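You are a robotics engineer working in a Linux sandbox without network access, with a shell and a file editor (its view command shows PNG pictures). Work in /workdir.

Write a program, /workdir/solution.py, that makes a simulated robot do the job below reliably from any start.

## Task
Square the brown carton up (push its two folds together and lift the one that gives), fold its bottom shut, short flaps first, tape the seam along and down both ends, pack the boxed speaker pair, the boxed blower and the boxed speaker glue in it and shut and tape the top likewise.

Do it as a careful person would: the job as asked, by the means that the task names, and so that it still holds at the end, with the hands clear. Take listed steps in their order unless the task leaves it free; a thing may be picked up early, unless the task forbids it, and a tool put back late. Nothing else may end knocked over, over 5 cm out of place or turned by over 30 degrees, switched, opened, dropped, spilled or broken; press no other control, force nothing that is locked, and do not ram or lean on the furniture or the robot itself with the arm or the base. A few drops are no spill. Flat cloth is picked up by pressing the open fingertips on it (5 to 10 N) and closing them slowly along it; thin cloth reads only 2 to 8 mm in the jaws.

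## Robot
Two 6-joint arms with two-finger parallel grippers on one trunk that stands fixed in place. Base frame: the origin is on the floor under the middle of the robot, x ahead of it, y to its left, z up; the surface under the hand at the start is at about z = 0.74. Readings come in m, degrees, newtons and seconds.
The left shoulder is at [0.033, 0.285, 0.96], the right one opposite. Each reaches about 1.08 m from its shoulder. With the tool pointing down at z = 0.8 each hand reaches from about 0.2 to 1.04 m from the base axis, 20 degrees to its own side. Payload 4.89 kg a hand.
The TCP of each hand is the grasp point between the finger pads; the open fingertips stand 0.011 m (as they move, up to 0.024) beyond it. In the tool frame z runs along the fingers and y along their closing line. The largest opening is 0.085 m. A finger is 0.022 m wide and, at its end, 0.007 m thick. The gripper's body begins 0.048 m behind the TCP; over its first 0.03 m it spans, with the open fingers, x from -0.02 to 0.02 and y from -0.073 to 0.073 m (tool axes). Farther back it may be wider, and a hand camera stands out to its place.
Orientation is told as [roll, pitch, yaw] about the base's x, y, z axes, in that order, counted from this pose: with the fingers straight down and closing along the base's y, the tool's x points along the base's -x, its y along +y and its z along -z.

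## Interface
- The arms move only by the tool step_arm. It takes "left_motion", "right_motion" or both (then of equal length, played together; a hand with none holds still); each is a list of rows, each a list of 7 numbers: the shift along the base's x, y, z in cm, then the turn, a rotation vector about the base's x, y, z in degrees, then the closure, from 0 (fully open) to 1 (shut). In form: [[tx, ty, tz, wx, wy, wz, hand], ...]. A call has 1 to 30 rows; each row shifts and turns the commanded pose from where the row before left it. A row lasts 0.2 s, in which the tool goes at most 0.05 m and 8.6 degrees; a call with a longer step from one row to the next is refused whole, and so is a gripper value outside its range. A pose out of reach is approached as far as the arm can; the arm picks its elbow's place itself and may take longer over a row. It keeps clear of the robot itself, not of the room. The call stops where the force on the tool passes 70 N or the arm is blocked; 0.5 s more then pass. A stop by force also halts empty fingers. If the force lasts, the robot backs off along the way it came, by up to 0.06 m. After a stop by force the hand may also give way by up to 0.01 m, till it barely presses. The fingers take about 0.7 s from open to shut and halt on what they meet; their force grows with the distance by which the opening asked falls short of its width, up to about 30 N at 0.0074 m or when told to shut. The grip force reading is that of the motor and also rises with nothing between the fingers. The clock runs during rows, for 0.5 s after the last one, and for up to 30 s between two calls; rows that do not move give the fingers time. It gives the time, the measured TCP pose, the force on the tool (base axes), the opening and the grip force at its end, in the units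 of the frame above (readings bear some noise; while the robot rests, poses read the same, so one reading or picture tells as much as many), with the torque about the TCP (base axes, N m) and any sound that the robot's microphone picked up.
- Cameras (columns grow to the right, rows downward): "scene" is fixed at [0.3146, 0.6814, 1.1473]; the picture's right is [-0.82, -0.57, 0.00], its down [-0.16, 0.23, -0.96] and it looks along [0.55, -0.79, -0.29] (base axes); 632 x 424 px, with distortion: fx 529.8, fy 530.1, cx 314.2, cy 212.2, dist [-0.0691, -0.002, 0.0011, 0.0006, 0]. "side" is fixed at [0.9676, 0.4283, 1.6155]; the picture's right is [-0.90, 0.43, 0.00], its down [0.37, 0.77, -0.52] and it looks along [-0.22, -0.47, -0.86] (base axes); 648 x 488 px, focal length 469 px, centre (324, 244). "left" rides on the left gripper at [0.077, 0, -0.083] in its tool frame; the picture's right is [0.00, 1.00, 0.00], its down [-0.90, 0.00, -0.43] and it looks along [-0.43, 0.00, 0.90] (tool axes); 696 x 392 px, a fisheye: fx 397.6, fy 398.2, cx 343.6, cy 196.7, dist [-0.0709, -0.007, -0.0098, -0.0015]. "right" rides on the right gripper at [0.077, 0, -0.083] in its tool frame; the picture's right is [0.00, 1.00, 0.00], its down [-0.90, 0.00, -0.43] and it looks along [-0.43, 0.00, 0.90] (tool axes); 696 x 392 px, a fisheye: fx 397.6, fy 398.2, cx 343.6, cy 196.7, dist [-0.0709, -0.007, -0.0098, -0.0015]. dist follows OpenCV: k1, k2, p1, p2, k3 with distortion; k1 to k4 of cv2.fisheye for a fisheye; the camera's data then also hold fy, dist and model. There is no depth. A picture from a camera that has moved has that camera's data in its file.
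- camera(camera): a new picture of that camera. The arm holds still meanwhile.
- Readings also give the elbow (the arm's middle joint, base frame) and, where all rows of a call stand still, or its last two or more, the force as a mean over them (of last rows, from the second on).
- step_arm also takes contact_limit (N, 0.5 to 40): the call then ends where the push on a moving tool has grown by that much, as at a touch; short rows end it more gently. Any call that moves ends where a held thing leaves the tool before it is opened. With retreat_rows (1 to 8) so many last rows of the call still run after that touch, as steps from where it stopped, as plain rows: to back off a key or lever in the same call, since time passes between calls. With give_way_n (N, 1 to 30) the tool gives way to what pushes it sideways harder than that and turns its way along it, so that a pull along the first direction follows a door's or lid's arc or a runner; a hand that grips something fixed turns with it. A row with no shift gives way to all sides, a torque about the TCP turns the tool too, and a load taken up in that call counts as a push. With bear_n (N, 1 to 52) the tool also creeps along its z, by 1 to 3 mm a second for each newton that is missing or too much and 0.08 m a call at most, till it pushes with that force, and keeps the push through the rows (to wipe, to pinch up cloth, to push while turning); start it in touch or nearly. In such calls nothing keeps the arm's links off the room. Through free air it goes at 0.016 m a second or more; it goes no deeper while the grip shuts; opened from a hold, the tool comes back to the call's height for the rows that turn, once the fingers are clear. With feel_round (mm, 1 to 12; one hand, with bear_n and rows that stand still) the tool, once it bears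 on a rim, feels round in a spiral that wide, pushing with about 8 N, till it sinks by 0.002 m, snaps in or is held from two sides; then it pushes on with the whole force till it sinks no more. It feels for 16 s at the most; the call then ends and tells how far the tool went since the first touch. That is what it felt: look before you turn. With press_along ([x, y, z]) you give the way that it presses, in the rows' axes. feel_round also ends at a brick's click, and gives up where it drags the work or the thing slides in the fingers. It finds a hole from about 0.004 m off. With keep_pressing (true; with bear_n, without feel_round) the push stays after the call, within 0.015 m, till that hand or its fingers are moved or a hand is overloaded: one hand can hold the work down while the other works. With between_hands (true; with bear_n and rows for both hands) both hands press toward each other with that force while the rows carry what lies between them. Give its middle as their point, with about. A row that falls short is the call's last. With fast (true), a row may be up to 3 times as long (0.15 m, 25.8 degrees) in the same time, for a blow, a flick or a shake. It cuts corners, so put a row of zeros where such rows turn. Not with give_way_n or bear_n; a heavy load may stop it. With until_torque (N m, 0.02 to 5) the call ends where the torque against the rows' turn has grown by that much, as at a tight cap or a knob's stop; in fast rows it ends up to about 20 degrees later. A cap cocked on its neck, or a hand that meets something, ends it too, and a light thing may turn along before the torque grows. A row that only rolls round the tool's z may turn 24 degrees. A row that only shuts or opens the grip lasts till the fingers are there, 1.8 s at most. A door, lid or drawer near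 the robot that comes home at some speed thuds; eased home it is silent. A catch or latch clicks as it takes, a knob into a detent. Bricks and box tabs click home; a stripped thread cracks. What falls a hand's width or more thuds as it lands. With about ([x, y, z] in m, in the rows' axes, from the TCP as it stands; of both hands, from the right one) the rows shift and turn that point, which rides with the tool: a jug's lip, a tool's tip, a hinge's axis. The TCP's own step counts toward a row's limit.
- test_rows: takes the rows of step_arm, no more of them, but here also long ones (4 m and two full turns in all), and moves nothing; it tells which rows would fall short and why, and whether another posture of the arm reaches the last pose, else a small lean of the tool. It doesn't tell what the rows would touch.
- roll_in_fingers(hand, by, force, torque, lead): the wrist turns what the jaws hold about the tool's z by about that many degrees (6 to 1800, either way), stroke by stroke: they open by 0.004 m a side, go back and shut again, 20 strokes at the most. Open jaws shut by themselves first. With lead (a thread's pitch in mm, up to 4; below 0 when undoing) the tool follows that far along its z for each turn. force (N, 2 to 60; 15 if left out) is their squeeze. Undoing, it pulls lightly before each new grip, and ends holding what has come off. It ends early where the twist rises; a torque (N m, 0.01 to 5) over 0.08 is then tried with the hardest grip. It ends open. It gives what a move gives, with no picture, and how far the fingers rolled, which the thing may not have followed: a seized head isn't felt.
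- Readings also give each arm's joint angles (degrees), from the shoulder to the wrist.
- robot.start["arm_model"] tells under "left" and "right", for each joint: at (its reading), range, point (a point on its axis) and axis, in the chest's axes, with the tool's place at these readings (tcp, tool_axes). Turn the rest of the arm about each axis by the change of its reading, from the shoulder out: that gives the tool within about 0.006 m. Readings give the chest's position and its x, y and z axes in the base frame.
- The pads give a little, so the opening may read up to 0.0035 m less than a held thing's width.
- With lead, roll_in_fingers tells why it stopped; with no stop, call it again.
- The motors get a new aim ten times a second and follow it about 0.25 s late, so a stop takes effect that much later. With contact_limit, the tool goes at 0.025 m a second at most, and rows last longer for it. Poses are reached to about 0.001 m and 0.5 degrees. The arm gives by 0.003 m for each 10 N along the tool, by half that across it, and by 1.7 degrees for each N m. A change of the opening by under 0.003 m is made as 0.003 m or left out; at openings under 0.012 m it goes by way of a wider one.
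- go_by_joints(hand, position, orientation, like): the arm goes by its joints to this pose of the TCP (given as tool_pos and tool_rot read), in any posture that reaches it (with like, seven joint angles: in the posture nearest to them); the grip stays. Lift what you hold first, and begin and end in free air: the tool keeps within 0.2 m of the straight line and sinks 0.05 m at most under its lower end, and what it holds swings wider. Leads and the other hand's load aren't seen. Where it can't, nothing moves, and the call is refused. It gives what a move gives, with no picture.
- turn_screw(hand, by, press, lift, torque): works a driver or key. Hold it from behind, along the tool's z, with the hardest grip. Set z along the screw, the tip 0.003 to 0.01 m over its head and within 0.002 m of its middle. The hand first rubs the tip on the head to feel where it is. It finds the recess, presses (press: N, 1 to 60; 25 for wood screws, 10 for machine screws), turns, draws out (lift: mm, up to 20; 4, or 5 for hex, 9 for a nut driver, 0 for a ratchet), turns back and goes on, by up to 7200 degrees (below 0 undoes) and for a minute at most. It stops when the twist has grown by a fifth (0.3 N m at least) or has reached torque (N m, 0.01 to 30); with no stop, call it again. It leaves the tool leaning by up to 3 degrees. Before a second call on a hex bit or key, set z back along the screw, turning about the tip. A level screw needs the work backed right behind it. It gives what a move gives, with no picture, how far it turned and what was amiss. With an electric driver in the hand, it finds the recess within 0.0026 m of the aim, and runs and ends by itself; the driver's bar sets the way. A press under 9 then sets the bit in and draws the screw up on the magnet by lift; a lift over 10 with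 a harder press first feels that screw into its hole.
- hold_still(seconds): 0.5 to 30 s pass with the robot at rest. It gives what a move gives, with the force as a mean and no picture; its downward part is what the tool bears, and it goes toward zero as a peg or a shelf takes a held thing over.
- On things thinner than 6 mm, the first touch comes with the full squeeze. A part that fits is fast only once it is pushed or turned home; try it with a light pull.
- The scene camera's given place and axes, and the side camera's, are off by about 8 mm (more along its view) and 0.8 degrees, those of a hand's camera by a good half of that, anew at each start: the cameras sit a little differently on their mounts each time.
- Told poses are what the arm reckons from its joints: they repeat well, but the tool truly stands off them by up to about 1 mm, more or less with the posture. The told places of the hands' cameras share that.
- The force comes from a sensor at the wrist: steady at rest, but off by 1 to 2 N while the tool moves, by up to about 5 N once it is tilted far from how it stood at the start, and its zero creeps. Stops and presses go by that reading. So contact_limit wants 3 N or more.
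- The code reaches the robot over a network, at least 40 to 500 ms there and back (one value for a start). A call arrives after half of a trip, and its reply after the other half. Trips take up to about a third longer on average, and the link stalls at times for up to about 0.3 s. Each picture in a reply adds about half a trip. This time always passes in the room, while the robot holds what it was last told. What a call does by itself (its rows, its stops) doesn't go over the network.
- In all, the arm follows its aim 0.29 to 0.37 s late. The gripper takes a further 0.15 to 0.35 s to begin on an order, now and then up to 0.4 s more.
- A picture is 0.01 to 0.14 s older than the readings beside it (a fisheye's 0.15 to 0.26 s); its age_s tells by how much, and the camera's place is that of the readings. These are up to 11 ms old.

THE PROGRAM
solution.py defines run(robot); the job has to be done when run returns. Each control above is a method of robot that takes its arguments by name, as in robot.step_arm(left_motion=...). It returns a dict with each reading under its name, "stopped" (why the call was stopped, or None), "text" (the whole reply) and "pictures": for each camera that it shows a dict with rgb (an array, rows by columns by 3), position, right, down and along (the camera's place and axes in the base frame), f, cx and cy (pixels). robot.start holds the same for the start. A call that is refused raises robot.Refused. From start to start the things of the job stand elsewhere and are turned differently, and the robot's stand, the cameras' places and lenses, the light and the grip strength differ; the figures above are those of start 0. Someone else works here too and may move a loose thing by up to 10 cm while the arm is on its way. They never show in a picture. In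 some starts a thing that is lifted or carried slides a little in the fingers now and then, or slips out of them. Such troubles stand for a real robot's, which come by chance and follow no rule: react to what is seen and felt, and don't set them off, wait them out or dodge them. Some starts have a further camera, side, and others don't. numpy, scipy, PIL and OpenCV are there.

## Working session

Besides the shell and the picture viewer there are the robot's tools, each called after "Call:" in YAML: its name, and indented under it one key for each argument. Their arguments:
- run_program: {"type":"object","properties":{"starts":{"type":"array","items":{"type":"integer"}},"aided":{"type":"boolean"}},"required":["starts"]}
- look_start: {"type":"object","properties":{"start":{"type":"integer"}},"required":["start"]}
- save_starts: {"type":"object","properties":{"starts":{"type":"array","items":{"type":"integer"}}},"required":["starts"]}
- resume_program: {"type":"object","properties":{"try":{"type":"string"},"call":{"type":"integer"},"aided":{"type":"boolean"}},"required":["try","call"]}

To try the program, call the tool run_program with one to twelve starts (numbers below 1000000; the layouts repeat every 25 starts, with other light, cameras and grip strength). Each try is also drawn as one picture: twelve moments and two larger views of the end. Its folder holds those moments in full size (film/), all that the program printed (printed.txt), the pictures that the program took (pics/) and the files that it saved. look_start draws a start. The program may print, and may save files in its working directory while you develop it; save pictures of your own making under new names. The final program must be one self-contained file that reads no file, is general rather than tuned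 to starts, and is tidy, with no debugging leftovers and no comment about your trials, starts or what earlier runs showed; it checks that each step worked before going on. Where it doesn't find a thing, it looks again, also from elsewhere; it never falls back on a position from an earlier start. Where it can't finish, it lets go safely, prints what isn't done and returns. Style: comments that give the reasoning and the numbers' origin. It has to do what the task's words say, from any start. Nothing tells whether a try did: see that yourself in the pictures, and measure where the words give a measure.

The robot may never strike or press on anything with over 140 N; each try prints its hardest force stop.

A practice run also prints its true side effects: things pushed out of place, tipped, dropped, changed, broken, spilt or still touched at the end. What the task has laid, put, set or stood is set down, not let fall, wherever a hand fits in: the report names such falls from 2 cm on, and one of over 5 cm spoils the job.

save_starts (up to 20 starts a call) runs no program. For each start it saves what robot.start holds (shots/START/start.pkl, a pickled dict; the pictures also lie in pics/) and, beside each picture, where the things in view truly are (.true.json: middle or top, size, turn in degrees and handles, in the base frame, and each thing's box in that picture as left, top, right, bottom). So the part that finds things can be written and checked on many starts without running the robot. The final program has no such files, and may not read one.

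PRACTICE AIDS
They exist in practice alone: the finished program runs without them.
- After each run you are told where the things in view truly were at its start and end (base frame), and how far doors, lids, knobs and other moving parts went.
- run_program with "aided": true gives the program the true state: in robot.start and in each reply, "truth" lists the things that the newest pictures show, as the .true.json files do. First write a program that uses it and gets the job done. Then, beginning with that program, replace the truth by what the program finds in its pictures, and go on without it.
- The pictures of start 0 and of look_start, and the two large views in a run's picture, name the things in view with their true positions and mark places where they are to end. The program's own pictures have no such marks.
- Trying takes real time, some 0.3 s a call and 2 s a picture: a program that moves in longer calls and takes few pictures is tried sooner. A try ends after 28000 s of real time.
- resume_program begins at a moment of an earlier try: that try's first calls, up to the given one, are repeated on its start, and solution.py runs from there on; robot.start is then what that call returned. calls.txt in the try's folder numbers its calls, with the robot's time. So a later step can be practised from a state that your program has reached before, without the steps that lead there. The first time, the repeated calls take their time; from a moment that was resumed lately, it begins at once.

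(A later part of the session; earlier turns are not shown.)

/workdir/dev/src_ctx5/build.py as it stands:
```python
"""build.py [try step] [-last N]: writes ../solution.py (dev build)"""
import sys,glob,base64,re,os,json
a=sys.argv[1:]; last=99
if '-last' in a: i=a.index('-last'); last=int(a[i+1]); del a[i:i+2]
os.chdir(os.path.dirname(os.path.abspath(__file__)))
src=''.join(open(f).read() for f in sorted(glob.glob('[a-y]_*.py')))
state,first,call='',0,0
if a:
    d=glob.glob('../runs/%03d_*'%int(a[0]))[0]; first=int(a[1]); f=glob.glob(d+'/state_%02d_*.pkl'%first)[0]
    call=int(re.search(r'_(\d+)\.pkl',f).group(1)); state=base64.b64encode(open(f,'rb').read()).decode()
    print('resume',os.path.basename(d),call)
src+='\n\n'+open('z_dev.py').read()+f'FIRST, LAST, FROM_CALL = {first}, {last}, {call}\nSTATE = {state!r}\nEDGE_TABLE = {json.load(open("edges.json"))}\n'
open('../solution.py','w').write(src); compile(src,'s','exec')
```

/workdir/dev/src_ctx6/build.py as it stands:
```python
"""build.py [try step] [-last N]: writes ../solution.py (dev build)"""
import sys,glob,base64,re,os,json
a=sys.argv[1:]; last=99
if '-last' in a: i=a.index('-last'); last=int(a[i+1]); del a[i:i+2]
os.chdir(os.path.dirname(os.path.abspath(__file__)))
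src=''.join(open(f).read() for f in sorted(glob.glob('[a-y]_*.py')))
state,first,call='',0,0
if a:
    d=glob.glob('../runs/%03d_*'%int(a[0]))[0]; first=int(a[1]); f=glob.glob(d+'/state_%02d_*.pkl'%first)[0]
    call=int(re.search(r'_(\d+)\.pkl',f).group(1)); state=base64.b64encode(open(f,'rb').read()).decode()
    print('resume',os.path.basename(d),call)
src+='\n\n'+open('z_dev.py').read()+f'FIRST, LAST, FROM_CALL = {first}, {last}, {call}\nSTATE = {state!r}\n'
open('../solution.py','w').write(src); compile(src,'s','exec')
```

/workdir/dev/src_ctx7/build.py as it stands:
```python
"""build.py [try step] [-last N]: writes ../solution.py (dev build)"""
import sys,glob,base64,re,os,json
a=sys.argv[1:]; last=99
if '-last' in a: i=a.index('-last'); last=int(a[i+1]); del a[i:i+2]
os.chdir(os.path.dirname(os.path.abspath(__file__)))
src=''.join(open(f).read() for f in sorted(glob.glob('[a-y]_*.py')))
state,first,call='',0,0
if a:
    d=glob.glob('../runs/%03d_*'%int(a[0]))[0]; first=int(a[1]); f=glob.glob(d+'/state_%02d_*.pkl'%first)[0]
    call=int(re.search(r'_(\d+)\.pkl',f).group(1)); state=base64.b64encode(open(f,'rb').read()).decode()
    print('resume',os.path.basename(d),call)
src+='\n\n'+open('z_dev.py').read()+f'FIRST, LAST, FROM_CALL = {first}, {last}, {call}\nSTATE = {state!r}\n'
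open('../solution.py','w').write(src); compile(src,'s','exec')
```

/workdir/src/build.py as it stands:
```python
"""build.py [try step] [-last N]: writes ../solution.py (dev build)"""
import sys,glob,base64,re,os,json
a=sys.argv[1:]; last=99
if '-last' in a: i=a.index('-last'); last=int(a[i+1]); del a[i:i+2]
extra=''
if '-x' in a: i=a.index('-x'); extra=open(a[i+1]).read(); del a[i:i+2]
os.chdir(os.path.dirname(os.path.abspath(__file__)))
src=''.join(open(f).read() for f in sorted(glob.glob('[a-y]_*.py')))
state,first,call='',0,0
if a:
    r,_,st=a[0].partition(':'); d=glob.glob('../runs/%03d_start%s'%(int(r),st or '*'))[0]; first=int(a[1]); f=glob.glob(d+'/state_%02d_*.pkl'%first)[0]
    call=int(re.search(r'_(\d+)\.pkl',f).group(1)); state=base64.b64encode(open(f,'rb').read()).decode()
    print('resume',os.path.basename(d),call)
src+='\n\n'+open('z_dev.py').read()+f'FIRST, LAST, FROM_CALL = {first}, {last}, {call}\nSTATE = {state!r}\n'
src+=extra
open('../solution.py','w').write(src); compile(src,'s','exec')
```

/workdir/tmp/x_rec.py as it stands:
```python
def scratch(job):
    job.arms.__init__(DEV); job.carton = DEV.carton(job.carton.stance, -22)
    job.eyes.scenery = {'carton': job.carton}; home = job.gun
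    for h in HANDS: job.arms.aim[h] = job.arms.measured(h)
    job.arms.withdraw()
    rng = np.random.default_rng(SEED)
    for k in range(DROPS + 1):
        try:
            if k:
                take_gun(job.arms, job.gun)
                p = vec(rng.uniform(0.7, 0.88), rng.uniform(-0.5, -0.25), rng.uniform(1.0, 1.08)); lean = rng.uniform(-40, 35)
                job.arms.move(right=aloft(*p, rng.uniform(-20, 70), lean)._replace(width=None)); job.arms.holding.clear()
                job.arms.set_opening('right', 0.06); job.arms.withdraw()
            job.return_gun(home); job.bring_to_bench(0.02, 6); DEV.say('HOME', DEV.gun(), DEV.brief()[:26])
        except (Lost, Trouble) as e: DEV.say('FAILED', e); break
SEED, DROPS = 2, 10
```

```bash
cd /workdir && cat src/i_job.py
```

```text
# ---------------------------------------------------------------------------------------------
# The job. Every step looks, acts and looks again, until a look shows that it is done.
# ---------------------------------------------------------------------------------------------

TRIES = 4


def short_flaps_in(carton):
    return min(carton.flaps[FAR], carton.flaps[NEAR]) > 30


def long_flaps_in(carton):
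    return min(carton.flaps[LEFT], carton.flaps[RIGHT]) > 30


class Job:
    def __init__(self, robot):
        self.arms = Arms(robot)
        self.eyes = Eyes(self.arms)
        self.table = self.bench = self.carton = self.gun = None
        self.boxes = {}  # those still on the table, by name

    def steps(self):
        return [('look the table over', self.survey),
                ('make room', self.make_room),
                ('square the carton up', self.square),
                ('stand it on its head', self.upend),
                ("fold the bottom's short flaps", self.fold_short),
                ("fold the bottom's long flaps", self.fold_long),
                ('tape the bottom', self.tape),
                ('turn the carton over', self.turn_over),
                ('pack the boxes', self.pack),
                ("fold the top's short flaps", self.fold_short),
                ("fold the top's long flaps", self.fold_long),
                ('tape the top', self.tape)]

    def attempt(self, action, *arguments):
        """Do something; after trouble, get the hands clear. Tells whether it went through."""
        try:
            action(*arguments)
            return True
        except Trouble as trouble:
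            print(f'Trouble: {trouble}')
            self.arms.withdraw()
            return False

    def look(self):
        self.carton = self.eyes.find(self.carton)

    def work(self, action, **outcome):
        """Act on the carton, and see whether it has the outcome, is as it was, or is in between."""
        guesses = [self.carton._replace(**outcome), self.carton]
        went_through = self.attempt(action, self.arms, self.carton)
        self.carton = self.eyes.find(*guesses if went_through else reversed(guesses))
        return went_through

    def until(self, done):
        """Count tries for as long as the carton is not as wanted."""
        for count in itertools.count():
            if done(self.carton):
                return
            if count == TRIES:
                raise Lost('the carton does not do as it should')
            yield count

    def survey(self):
        self.table, self.carton, self.gun, boxes = self.eyes.survey()
        self.boxes = {box.name: box for box in boxes}
        # The carton is worked on as near as the table and the gun hand allow. Turned by
        # -22 degrees, both ends of its seam are within that hand's range.
        self.bench = Place(max(0.7, self.table.place(-0.06, 0.097).x), -0.06, -22)

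    def make_room(self):
        """Slide the boxes until each lies where it is out of the way and can be picked up."""
        for slides_left in range(2 * TRIES, -1, -1):
            self.boxes = {name: self.eyes.find(box) for name, box in self.boxes.items()}
            places = {name: box.place for name, box in self.boxes.items()}
            move = next_slide(places, plan_room(places, self.table, self.carton), self.carton)
            if not move or not slides_left:
                return
            name, legs = move
            top = places[name].at(0, 0, BOXES[name][2])
            if self.attempt(slide, self.arms, 'left', top, legs, self.carton):
                self.boxes[name] = Box(name, places[name].moved(sum(legs)))

    def square(self):
        gun = np.vstack(self.gun.solids())[:, :2]
        goal = Place(self.bench.x, max(-0.05, gun[:, 1].max() + 0.055 + LENGTH + WIDTH), 0)

        def is_handy(carton):
            """Whether the fingers can get at both folds."""
            folds = {'left': 0.01, 'right': -LENGTH - WIDTH - 0.01}
            return distance_to(gun, *footprint(carton)).min() > 0.045 and all(
                span(hand, fold_finger(carton.place, hand, y, 0.05)) < STRETCH - 0.005 for hand, y in folds.items())

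        self.look()
        for _ in self.until(lambda carton: carton.corner > 20):
            for _ in self.until(is_handy):
                # Drawn by its middle, it slides without turning.
                middle = vec(0, -(LENGTH + WIDTH) / 2, 0.008)
                top, way = self.carton.place.at(*middle), goal.at(*middle) - self.carton.place.at(*middle)
                self.work(lambda arms, carton: slide(arms, 'right', top, [way], carton),
                          place=self.carton.place.moved(way))
            self.work(lambda arms, carton: open_up(arms, carton.place, goal), place=goal, corner=41)
        for _ in self.until(lambda carton: carton.corner > 76):
            self.work(lambda arms, carton: overbend(arms, carton, 137), corner=82)

    def upend(self):
        goal = self.bench._replace(heading=10)
        upended = Carton('upended', goal._replace(heading=goal.heading - 90), 90)
        for _ in self.until(lambda carton: carton.stance == 'upended'):
            self.work(lambda arms, carton: move_carton(arms, carton, goal, upended.waist, 0.17), **upended._asdict())
        self.bring_to_bench(0.025, 8)

    def bring_to_bench(self, distance=0.04, angle=12):
        def bring(arms, carton):
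            if max(carton.flaps) < 20:
                swivel(arms, carton, self.bench)
            else:
                move_carton(arms, carton, self.bench, carton.waist, carton.waist + 0.015, 0)

        for _ in self.until(lambda carton: carton.place.is_near(self.bench, distance, angle)):
            self.work(bring, place=self.bench)

    def fold_short(self):
        for _ in self.until(short_flaps_in):
            self.bring_to_bench()
            self.work(bend_short_flaps, flaps=(0, 50, 0, 50))

    def fold_long(self):
        for _ in self.until(long_flaps_in):
            self.bring_to_bench()
            # The outline does not show how far the near flap lies in; the long flaps will tell.
            if self.work(crease_near_flap, flaps=(*self.carton.flaps[:NEAR], 90)):
                self.work(fold_long_flaps, flaps=(51, 88, 51, 90))

    def tape(self):
        for _ in range(TRIES):
            self.bring_to_bench()
            self.gun = home = self.eyes.find(self.gun)
            if self.attempt(self.run_tape):
                self.carton = self.carton._replace(flaps=(90,) * 4)
            self.return_gun(home)
            bare = self.eyes.bare_parts(self.carton)
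            if not bare:
                return
            print('No tape yet on ' + ' and '.join(bare))
        raise Lost('the tape does not go on')

    def run_tape(self):
        take_gun(self.arms, self.gun)
        grip = self.eyes.gun_grip(GUN_GRIP)
        if not grip:
            raise Trouble('the gun is not to be seen in the hand')
        self.arms.holding['right'] = grip.on(self.gun.place)
        self.look()
        tape_seam(self.arms, self.carton, grip)

    def return_gun(self, home):
        """Lay the gun where it was, wherever it may have got to."""
        for _ in range(3 * TRIES):
            self.empty_hands()
            self.look()
            self.gun = self.eyes.find(self.gun)
            if self.gun.is_flat and self.gun.place.is_near(home.place, 0.03, 15):
                return
            self.attempt(self.move_gun, home)
        raise Lost('the gun does not get back to its place')

    def move_gun(self, home):
        """The next stage of a fallen gun's way home."""
        arms, gun, carton = self.arms, self.gun, self.carton
        is_handy = gun.is_flat and abs(nearest_angle(gun.place.heading, 0, 360)) < 60
        grip = GUN_GRIP.on(gun.place) if is_handy else grip_at_end(gun)
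        top, axle, hull = gun.top, gun.axes[:, 2], gun.at(Gun.HULL)
        free = self.table.place(-0.48, 0.14).at(0, 0, top[2] - TABLE)

        def room(points):
            return distance_to(points[..., :2], *footprint(carton)).min()

        if abs(axle[2]) < cos(30):
            # It stands on its roll, which would only spin under the finger. Tip it over, onto the
            # proper side unless that lies toward the carton or further off.
            way = -unit(axle * (X + Y))
            if room(top + 0.1 * way) < 0.05 or norm(top + 0.1 * way - free) > max(0.2, norm(top - free)):
                way = -way
            slide(arms, 'right', top + 0.01 * way, [0.07 * way], carton, GUN_PUSH)
        elif norm(top - free) > 0.04 and (room(hull) < 0.1 or overreach('right', raised(grip, 0.03))):
            # From behind the carton, it first has to come clear of the far end.
            along, across = ((hull - carton.at(0, 0, 0)) @ carton.Q).T[:2]
            legs = [np.clip(END + 0.02 - along[across > -FLANK], 0, 0.1).max(initial=0) * carton.Q @ X]
            legs.append(min(0, -0.36 - top[1] - legs[0][1]) * Y)
            slide(arms, 'right', top, [*legs, free - top - sum(legs)], carton, GUN_PUSH)
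            self.gun = gun._replace(place=gun.place.moved(free - top))
        elif is_handy:
            take_gun(arms, gun)
            arms.holding['right'] = GUN_GRIP.on(home.place)
            self.gun = home
        else:
            right_gun(arms, gun, home.place)
            self.gun = home

    def turn_over(self):
        tipped = self.carton._replace(stance='tipped', place=self.bench._replace(heading=-10))
        for _ in self.until(lambda carton: carton.stance != 'upended'):
            self.work(lambda arms, carton: move_carton(arms, carton, tipped.place, tipped.waist, 0.18), **tipped._asdict())
        upright = Carton('upright', self.bench, 180 - self.carton.corner)
        for _ in self.until(lambda carton: carton.stance == 'upright'):
            self.work(lambda arms, carton: move_carton(arms, carton, self.bench, upright.waist, 0.15), **upright._asdict())
        self.bring_to_bench(0.025, 8)

    def pack(self):
        for name in sorted(self.boxes, key=list(BOXES).index):
            for _ in range(TRIES):
                self.make_room()
                box = self.boxes[name]
                heading = nearest_angle(box.place.heading, self.bench.heading, box.period)
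                self.attempt(self.stow, Box(name, box.place._replace(heading=heading)))
                self.empty_hands()
                self.look()
                if self.eyes.is_inside(self.carton, box):
                    del self.boxes[name]
                    break
            else:
                raise Lost(f'the {name} does not go in')
        self.look()

    def empty_hands(self):
        for hand, pose in list(self.arms.holding.items()):
            self.attempt(put_back, self.arms, hand, pose)

    def stow(self, box):
        """Pick a box up, carry it over the raised flaps and set it down in its berth."""
        berth, carton, planned = BERTHS[box.name], self.carton, box_grip(box)
        place = carton.place.moved(berth.x * carton.Q @ X)
        clear = carton.rim + FLAP + 0.018
        pick_box(self.arms, box)
        carry(self.arms, 'left', raised(planned.on(place), clear))
        grip = self.eyes.box_grip(box, planned)
        if not grip or norm(vec(*grip[:3]) - planned[:3]) > 0.01 or abs(grip.lean - planned.lean) > 10:
            raise Trouble(f'the {box.name} has slipped in the fingers')
        set_down(self.arms, 'left', raised(planned.on(place), berth.floor), berth.floor + 0.004, 0.012)
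        self.arms.move(left=raised(planned.on(place), clear + 0.01), step=0.025)


def run(robot):
    job = Job(robot)
    steps = job.steps()
    try:
        while steps:
            # Each step starts from what was last seen, so one that was broken off can be taken up again.
            if not any(job.attempt(steps[0][1]) for _ in range(2)):
                raise Lost('the arms are hindered')
            steps.pop(0)
    except (Lost, Trouble, robot.Refused) as reason:
        print(f'Stopped, as {reason}. Not done: ' + '; '.join(name for name, _ in steps))
        with contextlib.suppress(Trouble, robot.Refused):
            job.arms.withdraw()
            job.empty_hands()
```

```bash
cd /workdir && cat src/a_base.py src/b_arms.py
```

```text
"""Squares up a flat carton, tapes its bottom, packs three boxes into it and tapes its top."""
import contextlib
import itertools
import math
import re
from collections import namedtuple

import cv2
import numpy as np
from scipy.spatial.transform import Rotation

# ---------------------------------------------------------------------------------------------
# Geometry. Lengths are in metres, angles in degrees, forces in newtons.
# ---------------------------------------------------------------------------------------------

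X, Y, Z = np.eye(3)
TABLE = 0.74  # height of the table top, from the robot's description


class Trouble(Exception):
    """A step did not go as planned. Whoever catches it looks again before going on."""


class Lost(Exception):
    """The job cannot go on."""


def vec(*values):
    return np.array(values, float)


def norm(v):
    return np.linalg.norm(v, axis=-1)


def unit(v):
    return v / norm(v)[..., None]


def sin(angle):
    return math.sin(math.radians(angle))


def cos(angle):
    return math.cos(math.radians(angle))


def bearing(v):
    return math.degrees(math.atan2(v[1], v[0]))


def nearest_angle(angle, like, period):
    """The one of angle + k * period that lies nearest to like."""
    return (angle - like + period / 2) % period - period / 2 + like


def rotation(rotation_vector):
    return Rotation.from_rotvec(rotation_vector, degrees=True).as_matrix()


def rot(axis, angle):
    return rotation(axis * angle)


def turn_between(R0, R1):
    return Rotation.from_matrix(R1 @ R0.T).as_rotvec(degrees=True)


def blend(a, b, share):
    return a + (b - a) * share


# ---------------------------------------------------------------------------------------------
# The arms
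# ---------------------------------------------------------------------------------------------

HANDS = ('left', 'right')
SIDE = {'left': 1, 'right': -1}
DOWN = np.diag([-1.0, 1.0, -1.0])  # tool axes at roll = pitch = yaw = 0
MIRROR = np.diag([1.0, -1.0, 1.0])
WIDE = 0.085                       # the largest opening
SHOULDER = vec(0.06, -0.42, 0.96)  # where the right arm's first two axes cross (arm_model)
STRETCH = 0.805                    # upper arm and forearm add up to 0.817; keep a little in hand
MOST_SPIN = 170                    # the last joint goes to 175
MOST_ASIDE = 0.66                  # for the wrist; the forearm stands out 0.2 further, and a wall may be near

# A pose of a hand: TCP, tool axes, opening, and the least number of rows to get there.
# What is left as None stays as it was.
Pose = namedtuple('Pose', 'p R width rows', defaults=(None, None, None, 1))


def tips(point, R, width, edge=0.0):
    """The pose that has the fingertips at point; edge picks a spot along their 22 mm width.

    The tips stand 11 mm beyond the TCP when open and swing out to 24.5 mm as they shut.
    """
    length = 0.0245 - 0.0135 * (width / WIDE) ** 2.2
    return Pose(point - R @ vec(edge, 0, length), R, width)


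def aloft(x, y, z, heading=0, lean=0):
    return Pose(vec(x, y, z), rot(Z, heading) @ rot(Y, -lean) @ DOWN, WIDE)


PARKED = {'left': aloft(0.6, 0.3, 1.1), 'right': aloft(0.6, -0.5, 1.1)}


def raised(pose, height):
    return pose._replace(p=pose.p + height * Z)


def posture(hand, pose):
    """The arm's heading and three wrist angles at a pose, and the span from shoulder to wrist.

    From arm_model: the wrist's centre lies 0.242 behind the TCP and 0.134 beside the plane of the
    arm, and the forearm ends 0.1 short of it. The left arm is the mirror image of the right.
    """
    p, R = (MIRROR @ pose.p, MIRROR @ pose.R @ MIRROR) if hand == 'left' else pose[:2]
    wrist = p - 0.242 * R[:, 2] - SHOULDER
    heading = bearing(wrist) - math.degrees(math.asin(min(1, 0.134 / norm(wrist[:2]))))
    ahead, beside = rot(Z, heading)[:, :2].T
    link = unit(np.cross(R[:, 2], beside))
    pitch = bearing((link @ ahead, -link[2]))
    swing = math.degrees(math.acos(R[:, 2] @ beside))
    spin = bearing((-link @ R[:, 0], np.cross(R[:, 0], link) @ R[:, 2]))
    forearm = wrist - 0.1 * link
    return vec(heading, pitch, swing, spin), math.hypot(forearm @ ahead, forearm[2])


def axes_of(hand, angles):
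    """The tool axes that belong to the angles of posture()."""
    R = rot(Z, angles[0]) @ rot(Y, angles[1]) @ rot(X, 90 - angles[2]) @ DOWN @ rot(Z, angles[3])
    return MIRROR @ R @ MIRROR if hand == 'left' else R


def span(hand, pose):
    return posture(hand, pose)[1]


def overreach(hand, pose):
    """By how much a pose lies out of reach; a degree beyond the wrist's range counts as a millimetre."""
    (_, _, swing, spin), length = posture(hand, pose)
    return max(0, length - STRETCH + 0.005, abs(pose.p[1] - 0.242 * pose.R[1, 2]) - MOST_ASIDE,
               (abs(spin) - MOST_SPIN) / 1000, (abs(swing - 90) - 75) / 1000)


def outward(hand, point):
    """The level direction from a hand's shoulder to a point."""
    shoulder = MIRROR @ SHOULDER if hand == 'left' else SHOULDER
    return unit((point - shoulder) * vec(1, 1, 0))


def within_reach(hand, pose):
    """The pose, drawn toward the shoulder as far as is needed to reach it."""
    for _ in range(3):
        excess = span(hand, pose) - STRETCH
        if excess > 0:
            pose = pose._replace(p=pose.p - excess * outward(hand, pose.p))
    return pose


def between(hand, a, b, count):
    """count poses from just after a up to b. Wide turns follow the joints, to stay in their range."""
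    shares = np.arange(1, count + 1) / count
    turn = turn_between(a.R, b.R)
    first, last = posture(hand, a)[0], posture(hand, b)[0]
    if norm(turn) > 40 or abs(last[3] - first[3]) > 180:
        axes = [axes_of(hand, blend(first, last, k)) for k in shares]
    else:
        axes = [rotation(turn * k) @ a.R for k in shares]
    return [Pose(blend(a.p, b.p, k), R, b.width) for k, R in zip(shares, axes)]


def rows_needed(hand, a, b, step, turn):
    axes = [a.R] + [pose.R for pose in between(hand, a, b, 10)]
    angle = 10.3 * max(norm(turn_between(u, v)) for u, v in zip(axes, axes[1:]))
    return max(b.rows, math.ceil(norm(b.p - a.p) / step - 1e-6), math.ceil(angle / turn - 1e-6))


class Arms:
    """Moves the hands through absolute poses and keeps what they feel and hear."""

    def __init__(self, robot):
        self.robot = robot
        self.reading = robot.start
        self.aim = {hand: self.measured(hand)._replace(width=WIDE) for hand in HANDS}
        self.holding = {}  # for each hand that carries something, the pose in which to put it back
        self.heard = ''

    def measured(self, hand):
        R = Rotation.from_euler('xyz', self.reading[hand + '_tool_rot'], degrees=True).as_matrix()
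        return Pose(vec(*self.reading[hand + '_tool_pos']), R @ DOWN, self.opening(hand))

    def opening(self, hand):
        return self.reading[hand + '_width']

    def force(self, hand):
        return vec(*self.reading[hand + '_wrist_force'])

    def adopt(self, hand):
        """Take the measured pose as the aim, as the robot does after a stop."""
        self.aim[hand] = self.measured(hand)._replace(width=self.aim[hand].width)

    def rest(self):
        """Stand still for a moment, so that poses and forces read steady."""
        self.reading = self.robot.hold_still(seconds=0.5)
        for hand in HANDS:
            # A pose adopted under load is off by what the arm gave; a free hand shows by how much.
            is_free = hand not in self.holding and norm(self.force(hand)) < 5
            if is_free and norm(self.measured(hand).p - self.aim[hand].p) > 0.0015:
                self.adopt(hand)

    def move(self, left=None, right=None, step=0.04, turn=8.0, exact=True, **options):
        """Move through poses, by at most step and turn a row. Tells whether a touch ended it.

        Paths of equal length are played in time with each other. Unless exact, it will do to get
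        as far as the joints allow.
        """
        paths = {hand: [path] if isinstance(path, Pose) else path
                 for hand, path in zip(HANDS, (left, right)) if path}
        rows = self.split(paths, step, turn)
        while any(rows.values()):
            idle = {hand: [self.aim[hand]] for hand in HANDS if hand not in rows}
            stopped, done = self.play({hand: poses[:30] for hand, poses in rows.items()}, options), 30
            lost = re.search(r'row (\d+)(?: \((\w+) hand\))?: the held thing left', stopped or '')
            for hand in list(self.holding):
                if self.opening(hand) < 0.01 or lost and lost[2] == hand:
                    del self.holding[hand]
                    raise Trouble(f'what the {hand} hand held has slipped out')
            if lost:
                # The robot takes a flap that springs off the fingers for a lost load. Go on, and
                # renew the other hand's push, which the stop has ended.
                if idle:
                    self.play(idle, {})
                rest = {hand: poses[min(int(lost[1]), len(poses)) - 1:] for hand, poses in rows.items()}
                rows, done = self.split(rest, step, turn), 0
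            elif stopped and 'contact_limit' in options and 'changed by' in stopped:
                return True
            elif stopped and not exact and not self.reading['stopped']:
                return False
            elif stopped:
                raise Trouble(stopped)
            rows = {hand: poses[done:] for hand, poses in rows.items()}
        return False

    def both(self, *pairs, **options):
        """Move both hands through pairs of poses, each given by hand."""
        return self.move(*([pair[hand] for pair in pairs] for hand in HANDS), **options)

    def one(self, hand, *poses, **options):
        return self.move(**{hand: list(poses)}, **options)

    def shift(self, hand, offset, **options):
        return self.one(hand, Pose(self.aim[hand].p + offset), **options)

    def alone(self, hand, *poses):
        """Move a hand while the other gets out of its way."""
        self.move(**{**PARKED, hand: list(poses)})

    def set_opening(self, hand, width):
        self.one(hand, Pose(width=width, rows=5))

    def withdraw(self):
        """Ease off what is pressed or pinched but not carried, back out along the fingers and rise."""
        for hand in HANDS:
            self.adopt(hand)
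        empty = [hand for hand in HANDS if hand not in self.holding]
        # Giving way by 1.5 mm a newton frees the hand; the sensor's own offset makes little of that.
        self.move(**{hand: Pose(self.aim[hand].p + np.clip(0.0015 * self.force(hand), -0.02, 0.02),
                                width=min(WIDE, self.opening(hand) + 0.012), rows=6) for hand in empty}, exact=False)
        paths = {}
        for hand, (p, R, *_) in self.aim.items():
            out = p - (0.04 * R[:, 2] if hand in empty else 0)
            paths[hand] = [Pose(out), Pose(vec(*out[:2], max(out[2], TABLE + 0.3)))]
        self.move(**paths, step=0.02, exact=False)

    def split(self, paths, step, turn):
        """One pose a row for each hand. A row out of reach would end the call, so none is."""
        legs = {}
        for hand, path in paths.items():
            stops = [self.aim[hand]]
            for pose in path:
                filled = [old if new is None else new for old, new in zip(stops[-1], pose)]
                stops.append(within_reach(hand, Pose(*filled)))
                # Quick moves go through free air and may be cut short; slow ones may not.
                if step < 0.015 and norm(stops[-1].p - filled[0]) > 0.004:
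                    raise Trouble(f'{filled[0].round(2)} is too far for the {hand} hand')
            legs[hand] = list(zip(stops, stops[1:]))
        counts = {hand: [max(1, rows_needed(hand, a, b, step, turn)) for a, b in legs[hand]] for hand in legs}
        if len({len(c) for c in counts.values()}) == 1:
            counts = dict.fromkeys(legs, np.max(list(counts.values()), axis=0))
        rows = {hand: [within_reach(hand, pose) for (a, b), count in zip(legs[hand], counts[hand])
                       for pose in between(hand, a, b, count)] for hand in legs}
        longest = max(map(len, rows.values()), default=0)
        return {hand: poses + poses[-1:] * (longest - len(poses)) for hand, poses in rows.items()}

    def play(self, rows, options):
        """One call of step_arm. Gives the reason why it stopped, if it did."""
        motions = {}
        for hand, poses in rows.items():
            motions[hand + '_motion'] = [
                [float(v) for v in (*100 * (b.p - a.p), *turn_between(a.R, b.R), 1 - b.width / WIDE)]
                for a, b in zip([self.aim[hand]] + poses, poses)]
        self.reading = self.robot.step_arm(**motions, **options)
        self.heard += ' '.join(re.findall(r'heard: .*', self.reading['text']))
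        stopped = self.reading['stopped']
        self.aim.update({hand: poses[-1] for hand, poses in rows.items()})
        for hand in HANDS:
            aim, there = self.aim[hand], self.measured(hand)
            if self.reading['stopped'] or 'bear_n' in options and hand in rows:
                self.adopt(hand)
            elif norm(there.p - aim.p) > 0.02 or norm(turn_between(there.R, aim.R)) > 10:
                self.adopt(hand)
                stopped = f'the {hand} hand fell short of its aim'
        return stopped

    def press(self, hand, way, force, zero, stiffness=3300, most=0.02):
        """Move a hand along way until it pushes with that force. zero: its reading in free air.

        The stiffness (N/m) is the arm's own unless what it pushes on gives more.
        """
        gone, before = 0.0, np.inf
        for _ in range(12):
            missing = force + (self.force(hand) - zero) @ way
            if abs(missing) < max(1.2, 0.15 * force):
                return gone
            # While the force hardly grows, something soft is giving way: take longer steps.
            eager = 2 if 0.8 * before < missing else 1
            step, before = np.clip(eager * missing / stiffness, -0.005, 0.005), abs(missing)
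            gone += step
            if gone > most:
                break
            self.shift(hand, step * way, step=0.003)
        if missing > force / 2:
            raise Trouble(f'the {hand} hand found nothing to press on')
        return gone

    def squeeze(self, poses_at, gap, across, force, zero):
        """Narrow poses_at(gap) until the hands press toward each other with force. Gives the gap."""
        least = gap - 0.016
        while True:
            felt = (self.force('left') - self.force('right') - zero) @ across / 2
            if felt > 0.85 * force:
                return gap
            # Each arm gives 0.15 mm a newton across the tool.
            gap -= np.clip((force - felt) * 0.00016, 0.0005, 0.004)
            if gap < least:
                raise Trouble('nothing lies between the hands')
            self.both(poses_at(gap), step=0.002)
```

```bash
cd /workdir && cat src/g_tools.py src/z_dev.py
```

```text
# ---------------------------------------------------------------------------------------------
# Handling the boxes
# ---------------------------------------------------------------------------------------------

# The shut hand and the wrist as balls: middle in the tool frame, and radius. The last is the camera.
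BALLS = np.array([(0, 0, -0.02, 0.03), (0, 0, -0.07, 0.045), (0, 0, -0.15, 0.05), (0, 0, -0.242, 0.06),
                  (*CAMERA_AT, 0.03)])


def room_for(pose, carton):
    """How far a shut hand keeps from the carton, raised flaps and all."""
    middles = pose.p + BALLS[:, :3] @ pose.R.T
    over = middles[:, 2] - TABLE - carton.rim - FLAP
    return (np.maximum(distance_to(middles[:, :2], *footprint(carton)), over) - BALLS[:, 3]).min()


def slide(arms, hand, top, offsets, carton, force=7):
    """Press a fingertip on top of a thing and draw it over the table.

    The tip holds better (friction about 0.5) than the table (0.3), and the hand can lean far
    out, so this also fetches what cannot be gripped from above.
    """
    def finger(turn, lean):
        # Leaning far, the camera goes on the upper side to stay clear of the table.
        spin = 0 if lean <= 30 else math.copysign(160, turn or SIDE[hand])
        R = rot(Z, bearing(outward(hand, top)) + turn) @ rot(Y, -lean) @ DOWN @ rot(Z, spin)
        return tips(top, R, 0.0, 0.011 * cos(spin))

    def drawback(angles):
        pose = finger(*angles)
        cramped = carton.stance != 'lying' and shortfall(0.02, room_for(pose, carton))
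        furthest = max(overreach(hand, Pose(pose.p + way, pose.R)) for way in (0.03 * Z, *np.cumsum(offsets, axis=0)))
        return 10 * furthest + cramped + 1e-5 * (abs(angles[0]) + angles[1])

    pose = finger(*min(itertools.product(range(-135, 136, 15), range(15, 61, 5)), key=drawback))
    arms.alone(hand, raised(pose, 0.15 if carton.stance == 'lying' else 0.22))
    arms.one(hand, raised(pose, 0.025))
    if not arms.one(hand, raised(pose, -0.007), step=0.004, contact_limit=4):
        raise Trouble('the thing to slide is not under the finger')
    height = arms.aim[hand].p[2]
    for offset in offsets:
        pieces = math.ceil(norm(offset) / 0.12)
        for _ in range(pieces):
            if arms.aim[hand].p[2] > height - 0.01:  # else the tip has come off
                arms.shift(hand, offset / pieces, step=0.012, bear_n=force, press_along=[0, 0, -1])
    arms.shift(hand, 0.02 * Z, step=0.01)
    arms.shift(hand, 0.12 * Z)


# How each box is packed: the place of its middle along the carton, what it lies on (height over
# the table), how far from its middle it is gripped, and how far the hand leans back. The open
# hand only fits on the carton's centre line, so the small boxes go on the long one; all keep to
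# the far part, where the near flap does not sweep when it is creased. Offsets and leans keep the
# camera off the near flap and the hand's back off the far one.
Berth = namedtuple('Berth', 'x floor offset lean')
BERTHS = {'speaker pair': Berth(0.019, 0.007, 0.0, 0),
          'blower': Berth(0.004, 0.037, 0.012, 0),
          'speaker glue': Berth(0.074, 0.037, 0.0, 15)}


def box_grip(box):
    """The left hand's grip on a box, with its tips 9 mm over the box's underside."""
    berth = BERTHS[box.name]
    tip = vec(berth.offset, 0, 0.009 + 0.011 * sin(berth.lean))
    return Grip(*tips(tip, rot(Y, -berth.lean) @ DOWN, box.size[1]).p, berth.lean)


def pick_box(arms, box):
    width = box.size[1]
    grip = box_grip(box).on(box.place)._replace(width=width + 0.018)
    arms.alone('left', raised(grip, 0.15), raised(grip, 0.04))
    if arms.move(left=grip, step=0.005, contact_limit=5):
        raise Trouble(f'a finger came down on something at the {box.name}')
    arms.set_opening('left', 0.0)
    if abs(arms.opening('left') - width + 0.001) > 0.004:
        raise Trouble(f'the {box.name} is not between the fingers')
    arms.holding['left'] = grip._replace(width=None)
    arms.shift('left', 0.05 * Z, step=0.02)


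def carry(arms, hand, pose):
    """Rise to the height of a pose before going over to it, and only then come down."""
    here = arms.aim[hand].p
    high = max(here[2], pose.p[2])
    arms.one(hand, Pose(vec(*here[:2], high)), pose._replace(p=vec(*pose.p[:2], high)), pose)


def set_down(arms, hand, pose, below, highest=np.inf):
    """Lower what a hand holds until it rests, at most below under pose, and let go of it."""
    arms.one(hand, raised(pose, -below), step=0.005, contact_limit=5)
    if arms.aim[hand].p[2] - pose.p[2] > highest:
        raise Trouble('what was being set down met something on the way')
    del arms.holding[hand]
    arms.set_opening(hand, arms.opening(hand) + 0.012)
    arms.shift(hand, -0.04 * arms.aim[hand].R[:, 2], step=0.01)


def put_back(arms, hand, pose):
    """Lay what a hand holds on the table."""
    carry(arms, hand, raised(pose, 0.17))
    arms.one(hand, raised(pose, 0.04), step=0.03)
    set_down(arms, hand, pose, 0.012)
    arms.shift(hand, 0.14 * Z)


# ---------------------------------------------------------------------------------------------
# Handling the tape gun
# ---------------------------------------------------------------------------------------------

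# The gun's weight turns it nose down between the pads until the handle's end rests against the
# palm, at a lean of about 35 degrees. Taken like that from the first, it has nowhere to sag to.
GUN_GRIP = Grip(-0.054, HANDLE[1], HANDLE[2] - 0.001, 33)
GUN_PUSH = 16  # a fingertip must press this hard to draw the gun's 4.5 N along


def grip_handle(arms, grip):
    over = Pose(grip.p - 0.05 * grip.R[:, 2], grip.R, 0.048)
    arms.move(right=[raised(over, 0.12), over])
    if arms.move(right=Pose(grip.p), step=0.005, contact_limit=6):
        raise Trouble('a finger came down on the gun')
    arms.set_opening('right', 0.0)
    if not 0.017 < arms.opening('right') < 0.027:
        raise Trouble("the gun's handle is not between the fingers")
    arms.holding['right'] = grip
    arms.shift('right', 0.03 * Z, step=0.005)


def take_gun(arms, gun):
    grip_handle(arms, GUN_GRIP.on(gun.place))
    arms.shift('right', 0.17 * Z, step=0.02)


def grip_at_end(gun):
    """A grip from straight above, whichever side is up.

    The gun is to turn in it. It does so about the fingertips, which must therefore be near the
    handle's centre line.
    """
    p, R, _, _ = tips(gun.at(HANDLE_END) - 0.006 * Z, rot(Z, bearing(gun.axes[:, 1]) - 90) @ DOWN, HANDLE_SIZE[1])
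    return Pose(p, axes_of('right', np.clip(posture('right', Pose(p, R))[0], -MOST_SPIN, MOST_SPIN)))


def right_gun(arms, gun, place):
    """Lift a gun by the end of its handle until it hangs, and lay it down at place, the right way up."""
    def nose_on_table(slope, lean):
        nose = vec(ROLLER[0] + ROLLER_RADIUS, 0, 0)
        tip = place.at(*nose + rot(Y, slope) @ (HANDLE_END - nose))
        return tips(tip, place.Q @ rot(Y, -lean) @ DOWN, 0.0)

    grip_handle(arms, grip_at_end(gun))
    hanging = Pose(vec(*gun.top[:2], TABLE + 0.34))
    # Leaning further than the gun, the hand makes sure that it turns the right way.
    arms.move(right=[hanging, Pose(R=place.Q @ DOWN), raised(nose_on_table(75, 60), 0.05)], step=0.025)
    arms.move(right=[nose_on_table(slope, 35 + slope / 3) for slope in range(75, 4, -5)], step=0.015)
    set_down(arms, 'right', nose_on_table(0, 35), 0.01)
    arms.shift('right', 0.14 * Z)


def tape_seam(arms, carton, grip):
    """Roll tape up the far end, along the seam and down the near end, and cut it there.

    The left hand holds the flaps shut and the carton still: first across the seam at the near
    end, then, once the tape holds the flaps, beside the roller's way. Tape takes about 4 N to
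    stick, and the gun turns in the fingers from about 11 N on, so the roller bears with 7.
    """
    Q, tail = carton.Q, -0.044

    def across_seam(z):
        return tips(carton.at(-0.055, 0, z), Q @ rot(Y, -25) @ DOWN, 0.08, 0.011)

    def beside_seam(y, z):
        return tips(carton.at(0, y, z), Q @ rot(X, -45) @ rot(Z, 90) @ DOWN, 0.08, -0.011)

    def hold_down(*poses):
        arms.move(left=list(poses[:-1]))
        zero = arms.force('left')
        arms.move(left=poses[-1], step=0.008)
        arms.press('left', -Z, 22, zero)

    def gun_at(x, z, tilt, y=0.0):
        """The roller at a point and across the seam, the nose down and swung outward by tilt."""
        axes = Q @ rot(Y, -tilt) @ np.column_stack([-Z, X, -Y])
        return Pose(carton.at(x, y, z) + axes @ (grip[:3] - ROLLER), axes @ grip.on(ORIGIN).R)

    def roll(x, z, tilt, way=None, stiffness=None, force=7):
        """Roll to a point, then bear along way. Gives how much further that took the roller."""
        arms.move(right=gun_at(x, z, tilt), step=0.005, turn=4)
        return 0.0 if way is None else arms.press('right', Q @ way, force, weight, stiffness)

    hold_down(across_seam(0.12), across_seam(0.075), across_seam(0.004))
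    arms.move(right=[gun_at(0.15, 0.0, -5, -0.16), gun_at(0.15, -0.03, -5), gun_at(0.145, tail, -5)])
    arms.rest()
    weight = arms.force('right')

    x = END + ROLLER_RADIUS - 0.003
    for z in np.linspace(tail, -0.003, 4):
        x -= roll(x, z, -5, -X, 800)
    # The grip has given by some millimetres, so the way round the edge counts from the wall as felt.
    roll(x, 0.007, -5)
    z = 0.012
    roll(x - 0.006, z, -5)
    for x in (x - 0.018, 0.05, 0.01):
        z -= roll(x, z, -5, -Z, 3000)

    arms.move(left=across_seam(0.012)._replace(width=WIDE), step=0.005)
    arms.shift('left', 0.03 * Z)
    hold_down(Pose(arms.aim['left'].p + Q @ vec(0, 0.16, 0.02)), beside_seam(0.12, 0.05),
              beside_seam(0.055, 0.015), beside_seam(0.055, 0.003))

    # Tilted by 70 degrees the roll clears the rim while the roller goes down the near end, and
    # the wall's push has little leverage to prise the fingers apart.
    for x, tilt in ((-0.02, 20), (-0.05, 45), (-0.075, 62), (-END + 0.008, 70)):
        z -= roll(x, z, tilt, -Z, 3000)
    x = -END - BOARD / 2 - ROLLER_RADIUS
    roll(x + 0.006, z - 0.001, 70)
    roll(x - 0.001, z - 0.006, 70)
    roll(x - 0.004, -0.004, 70)
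    arms.rest()
    weight, arms.heard = arms.force('right'), ''  # the sensor's zero has changed with the tilt
    # The grip gives, so the tail is measured by ear: the roll rips for every 2 cm, and three rips
    # take it halfway down the wall. Further down it would run onto the other seam's tail.
    for z in (-0.008, -0.018, *np.arange(-0.026, -0.048, -0.004)):
        x += roll(x, z, 70, X, 1200, 6.5)
        if z < -0.02 and arms.heard.count('rip') >= 3:
            break

    # Tilting back brings the blade onto the tape.
    arms.heard = ''
    for tilt in range(40, 9, -3):
        roll(x - 0.005, z, tilt)
        if 'snap' in arms.heard:
            break
    arms.move(right=gun_at(x - 0.04, z, 45), step=0.01)
    arms.move(left=beside_seam(0.055, 0.015)._replace(width=WIDE), step=0.005)
    arms.move(left=beside_seam(0.17, 0.12))
    arms.move(right=[gun_at(-0.15, 0.05, 45, -0.03), gun_at(0.05, 0.05, 10, -0.22)])
    if 'snap' not in arms.heard:
        raise Trouble('the tape was not heard to part')


import pickle, io, base64, sys, traceback
class Dev:
    """wraps the robot: counts calls, keeps the truth, saves pictures and states"""
    def __init__(s, robot, calls=0):
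        s.r = robot; s.start = robot.start; s.calls = calls; s.T = {}; s.n = 0; s.shots = {}; s.take(robot.start); s.clock = 0
    def take(s, rep):
        for t in rep.get('truth') or []: s.T[t['name']] = t
        s.clock = rep.get('clock', getattr(s, 'clock', 0))
        return rep
    def __getattr__(s, name):
        def call(**kw):
            s.calls += 1; rep = s.take(getattr(s.r, name)(**kw))
            if name == 'camera': s.shots[kw['camera']] = rep['pictures'][kw['camera']]
            if name == 'step_arm':
                f = sys._getframe(1); names = []
                while f and len(names) < 2:
                    if f.f_code.co_name not in ('play', 'move', 'both', 'one', 'shift', 'set_opening'): names.append('%s:%d' % (f.f_code.co_name, f.f_lineno))
                    f = f.f_back
                hs = [h for h in HANDS if h + '_motion' in kw]
                with open('trace.txt', 'a') as o:
                    o.write('%d %s %s %s %s %s\n' % (s.calls, '<'.join(names), ' '.join('%s p%s F%s w%.3f' % (h[0].upper(), np.round(rep[h + '_tool_pos'], 3).tolist(), np.round(rep[h + '_wrist_force']).astype(int).tolist(), rep[h + '_width']) for h in hs).replace(', ', ',') + ''.join(' o%s' % np.round(rep[h + '_wrist_force']).astype(int).tolist() for h in HANDS if h not in hs and norm(vec(*rep[h + '_wrist_force'])) > 3).replace(', ', ','), s.brief(), (rep['stopped'] or '')[:60], ' '.join(re.findall(r'heard: .*', rep['text']))))
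            return rep
        return call
    def now(s, n): return s.T.get('brown carton ' + n, {}).get('now', -1)
    def brief(s):
        c = s.T.get('brown carton')
        if not c: return ''
        return 'C%s y%.0f t%.0f a%.0f b%s t%s' % (str(c['centre']).replace(' ', ''), c['yaw'], c['tilt'], 180 - s.now('back wall'), *['/'.join('%.0f' % s.now(w + ' ' + e + ' flap') for w in ws) for e, ws in (('bottom', ('front', 'right', 'back', 'left')), ('top', ('front', 'left', 'back', 'right')))])
    def say(s, *a):
        def f(x):
            if isinstance(x, float): return '%.3f' % x if abs(x) < 1.5 else '%.1f' % x
            if isinstance(x, (tuple, list, np.ndarray)): return '(' + ' '.join(f(v) for v in x) + ')'
            return str(x)
        print('[%d]' % s.calls, *[f(x) for x in a])
    def record(s, tag, pics, poses):
        pickle.dump(dict(tag=tag, pics=pics, poses=poses, truth=s.T), open('rec_%04d_%s.pkl' % (s.calls, tag), 'wb'))
    def carton(s, stance, like):
        c = s.T['brown carton']; f = vec(*c['centre']); a = 180 - s.now('back wall')
        if stance == 'lying':
            h = c['yaw'] + 90
            return Carton(stance, Place(*(f + rot(Z, h) @ Y * 0.11)[:2], h), a)
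        m = (f + vec(*s.T['brown carton back wall']['centre'])) / 2
        e, ws = ('bottom', ('front', 'right', 'back', 'left')) if stance == 'upended' else ('top', ('front', 'left', 'back', 'right'))
        return Carton(stance, Place(m[0], m[1], nearest_angle(c['yaw'], like, 180)), a if stance == 'upended' else 180 - a, tuple(s.now(w + ' ' + e + ' flap') for w in ws))
    def place(s, n): return Place(*s.T[n]['centre'][:2], s.T[n]['yaw'])
    def boxes(s, names): return {n: s.place('boxed ' + n) for n in names}
    def gun(s): return s.place('red tape gun')
    def grip(s, p, R):
        g = s.T['red tape gun']; v = R[:, 1]
        d = vec(*g['centre']) - vec(*g['handles'][0]); u = unit(d - v * (d @ v))
        G = np.column_stack([u, v, np.cross(u, v)]); pl = G.T @ (p - vec(*g['centre'])); Rl = G.T @ R
        return Grip(pl[0], pl[1], pl[2] + 0.029, bearing((-Rl[2, 2], Rl[0, 2])))
    def judge(s, t):
        try:
            if isinstance(t, Carton):
                if t.stance == 'tipped': return ''
                tr = s.carton(t.stance, t.place.heading); p = tr.place; extra = [] if abs(tr.corner - t.corner) < 2.5 and (t.stance == 'lying' or all(abs(a - b) < 15 for a, b in zip(tr.flaps[:3], t.flaps))) else ['STATE', tr.corner, tr.flaps]
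            elif isinstance(t, Gun) and not (t.is_flat and s.T['red tape gun']['tilt'] < 3):
                g = s.T['red tape gun']; e = 1e3 * (t.at(HANDLE + 0.007 * X) - g['handles'][0]); return ['FALLEN err', e, 'tilt', g['tilt']] if norm(e) > 6 else ''
            else: p = s.gun() if isinstance(t, Gun) else s.place('boxed ' + t.name); extra = []
        except KeyError: return ''
        e = vec(t.place.x - p.x, t.place.y - p.y, nearest_angle(t.place.heading - p.heading, 0, t.period)) * (1e3, 1e3, 1)
        return ['OFF', e, *extra] if norm(e[:2]) > 3.5 or abs(e[2]) > 2.5 or extra else ''
def hook():
    shoot, find, survey, grip, attempt, bare = Eyes.shoot, Eyes.find, Eyes.survey, Eyes.grip, Job.attempt, Eyes.bare_parts
    def shoot2(self, **poses):
        DEV.shots = {}; out = shoot(self, **poses)
        if RECORD: DEV.record(sys._getframe(1).f_code.co_name, DEV.shots, {h: tuple(self.arms.measured(h)) for h in HANDS})
        return out
    def find2(self, *guesses):
        n = DEV.calls; t = find(self, *guesses); j = DEV.judge(t); g = guesses[0]
        moved = norm(vec(*t.place[:2]) - g.place[:2]) > 0.02 or abs(nearest_angle(t.place.heading - g.place.heading, 0, t.period)) > 10
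        if isinstance(t, Gun):
            if j or moved or not t.is_flat: DEV.say('gun', '%.2f %.2f h%.0f r%.0f p%.0f' % (*t.place, t.roll, t.pitch), 'n', DEV.calls - n, *j)
        elif j or moved or DEV.calls - n > 5: DEV.say('find', t.name, t, 'calls', DEV.calls - n, *(['GUESS', g.place] if moved else []), *j)
        return t
    def survey2(self):
        table, c, g, bs = out = survey(self)
        DEV.say('table', table, 'C', c.place, 'G', g.place, *[x for t in (c, g, *bs) if DEV.judge(t) for x in (t.name, *DEV.judge(t))])
        return out
    def grip2(self, hand, thing, g, pictures):
        out = grip(self, hand, thing, g, pictures)
        if not out or norm(vec(*out[:3]) - g[:3]) > 0.004 or abs(out.lean - g.lean) > 4:
            DEV.say('grip', thing.name, out, 'was', g, *(['true', DEV.grip(*self.arms.measured(hand)[:2])] if hand == 'right' and 'red tape gun' in DEV.T else []))
        return out
    def attempt2(self, action, *a):
        def act(*a):
            try: action(*a)
            except Trouble as e:
                DEV.say('at', *['%s:%d' % (f.name, f.lineno) for f in traceback.extract_tb(e.__traceback__)][1:4], DEV.brief()); raise
        return attempt(self, act, *a)
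    Eyes.shoot, Eyes.find, Eyes.survey, Eyes.grip, Job.attempt = shoot2, find2, survey2, grip2, attempt2
RECORD = True
class P(pickle.Pickler):
    def persistent_id(s, o):
        if isinstance(o, Dev): return 'DEV'
        if isinstance(o, type) and globals().get(o.__name__) is o and o.__module__ == __name__: return o.__name__
class U(pickle.Unpickler):
    def persistent_load(s, n): return globals()[n]
def run(robot):
    global DEV
    DEV = Dev(robot, FROM_CALL); hook(); marks = []
    if STATE: job, T = U(io.BytesIO(base64.b64decode(STATE))).load(); DEV.T = {**T, **DEV.T}
    else: job = Job(DEV)
    if 'scratch' in globals(): return scratch(job)
    for i, (name, step) in enumerate(job.steps()):
        if i < FIRST: continue
        with open('state_%02d_%d.pkl' % (i, DEV.calls), 'wb') as o: P(o).dump((job, DEV.T))
        if i >= LAST: break
        marks.append('%d@%d' % (i, DEV.calls))
        try: step()
        except (Trouble, Lost) as e:
            DEV.say('FAILED', e, ['%s:%d' % (f.name, f.lineno) for f in traceback.extract_tb(e.__traceback__)][1:]); break
    else: marks.append('DONE')
    DEV.say(*marks, 't=%.0f' % DEV.clock, DEV.brief())
```

```bash
cd /workdir && python src/build.py 52:34 6 -x tmp/x_rec.py
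```

```text
resume 052_start34 184
```

Call:
resume_program:
  try: "052_start34"
  call: 207
  aided: true

```text
start 34: the program ran to its end; ended at 944 s after 175 calls; force stops 0; side effects: spares gun on the floor; picture: runs/063_start34/film.png
truly, at the start (base frame, m): brown carton middle [0.842, -0.074, 0.742], turned -116.0 degrees; boxed speaker pair middle [0.95, 0.233, 0.755], turned -80.0 degrees; brown carton inside top [0.802, -0.055, 0.818], turned -116.0 degrees; boxed blower middle [0.799, 0.193, 0.755], turned -79.0 degrees; boxed speaker glue middle [0.652, 0.038, 0.758], turned -104.0 degrees; brown carton right bottom flap middle [0.684, -0.202, 0.744], turned to -0.0 degrees (shut 90.0, open 0.0); brown carton back bottom flap middle [0.696, -0.169, 0.751], turned to 0.0 degrees (shut 90.0, open 0.0); brown carton back wall middle [0.776, -0.209, 0.751], turned to 178.0 degrees (shut 90.0, open 0.0); brown carton back top flap middle [0.855, -0.248, 0.751], turned to 0.0 degrees (shut 90.0, open 0.0); brown carton front bottom flap middle [0.763, -0.035, 0.742], turned to 0.0 degrees (shut 90.0, open 0.0); brown carton left bottom flap middle [0.782, -0.005, 0.748], turned to 0.0 degrees (shut 90.0, open 0.0); brown carton left wall middle [0.858, -0.043, 0.748], turned to 2.0 degrees (shut 90.0, open 0.0); brown carton front top flap middle [0.922, -0.114, 0.742], turned to 0.0 degrees (shut 90.0, open 0.0); brown carton left top flap middle [0.934, -0.081, 0.748], turned to 0.0 degrees (shut 90.0, open 0.0)
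truly, at the end (base frame, m): brown carton middle [0.661, -0.124, 0.866], turned -21.0 degrees; boxed speaker pair middle [0.925, 0.239, 0.755], turned -81.0 degrees; brown carton inside top [0.688, -0.052, 0.911], turned -21.0 degrees; boxed blower middle [0.799, 0.193, 0.755], turned -79.0 degrees; boxed speaker glue middle [0.662, 0.186, 0.758], turned -104.0 degrees; brown carton back bottom flap middle [0.71, -0.011, 0.94], turned to 52.8 degrees (shut 90.0, open 0.0); brown carton back wall middle [0.721, 0.018, 0.866], turned to 92.5 degrees (shut 90.0, open 0.0); brown carton left bottom flap middle [0.621, -0.028, 0.913], turned to 89.8 degrees (shut 90.0, open 0.0); brown carton right bottom flap middle [0.76, -0.077, 0.914], turned to 88.8 degrees (shut 90.0, open 0.0); brown carton front bottom flap middle [0.671, -0.095, 0.94], turned to 53.2 degrees (shut 90.0, open 0.0); brown carton left wall middle [0.586, -0.013, 0.866], turned to 87.5 degrees (shut 90.0, open 0.0); brown carton back top flap middle [0.72, 0.017, 0.778], turned to 1.4 degrees (shut 90.0, open 0.0); brown carton right wall middle [0.795, -0.092, 0.866], turned to 87.5 degrees (shut 90.0, open 0.0); brown carton left top flap middle [0.586, -0.013, 0.782], turned to -0.0 degrees (shut 90.0, open 0.0); brown carton right top flap middle [0.795, -0.092, 0.782], turned to 0.1 degrees (shut 90.0, open 0.0)
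truly, parts that move: brown carton right bottom flap turns from 90 (shut) to 0 (open) degrees: -0 at the start, -0 to 90 on the way, 88.8 at the end; brown carton back bottom flap turns from 90 (shut) to 0 (open) degrees: 0 at the start, 0 to 90.3 on the way, 52.8 at the end; brown carton back wall turns from 90 (shut) to 0 (open) degrees: 178 at the start, 92.5 to 178 on the way, 92.5 at the end; brown carton back top flap turns from 90 (shut) to 0 (open) degrees: 0 at the start, 0 to 1.6 on the way, 1.4 at the end; brown carton front bottom flap turns from 90 (shut) to 0 (open) degrees: 0 at the start, 0 to 90.3 on the way, 53.2 at the end; brown carton left bottom flap turns from 90 (shut) to 0 (open) degrees: 0 at the start, 0 to 90 on the way, 89.8 at the end; brown carton left wall turns from 90 (shut) to 0 (open) degrees: 2 at the start, 2 to 87.5 on the way, 87.5 at the end; brown carton front top flap turns from 90 (shut) to 0 (open) degrees: 0 at the start, 0 to 1.3 on the way, 1.3 at the end
[207] gun 1.00 -0.04 h-122 r-90 p-21 n 17 FALLEN err (-8.2 -8.7 4.1) tilt 90
[223] gun 1.02 -0.06 h-106 r-125 p-21 n 6 FALLEN err (-4.5 -12.9 6.0) tilt 137
[226] at move_gun:1766 slide:1295 C[0.661,-0.124,0.866] y-21 t90 a88 b53/89/53/90 t1/-0/1/0
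Trouble: the thing to slide is not under the finger
[238] gun 1.03 -0.06 h-102 r-135 p-16 n 6 FALLEN err (-3.6 -11.0 3.8) tilt 137
[241] at move_gun:1766 slide:1295 C[0.661,-0.124,0.866] y-21 t90 a88 b53/89/53/90 t1/-0/1/0
Trouble: the thing to slide is not under the finger
[253] gun 1.01 -0.06 h-121 r179 p-4 n 6 FALLEN err (-8.5 -11.3 1.6) tilt 176
[274] gun 0.77 -0.44 h-104 r179 p-3 n 6 FALLEN err (-4.7 -11.7 3.2) tilt 176
[293] HOME (0.921 -0.551 -2.0) C[0.661,-0.124,0.866] y-21
[359] FAILED the tape gun is not to be seen
```

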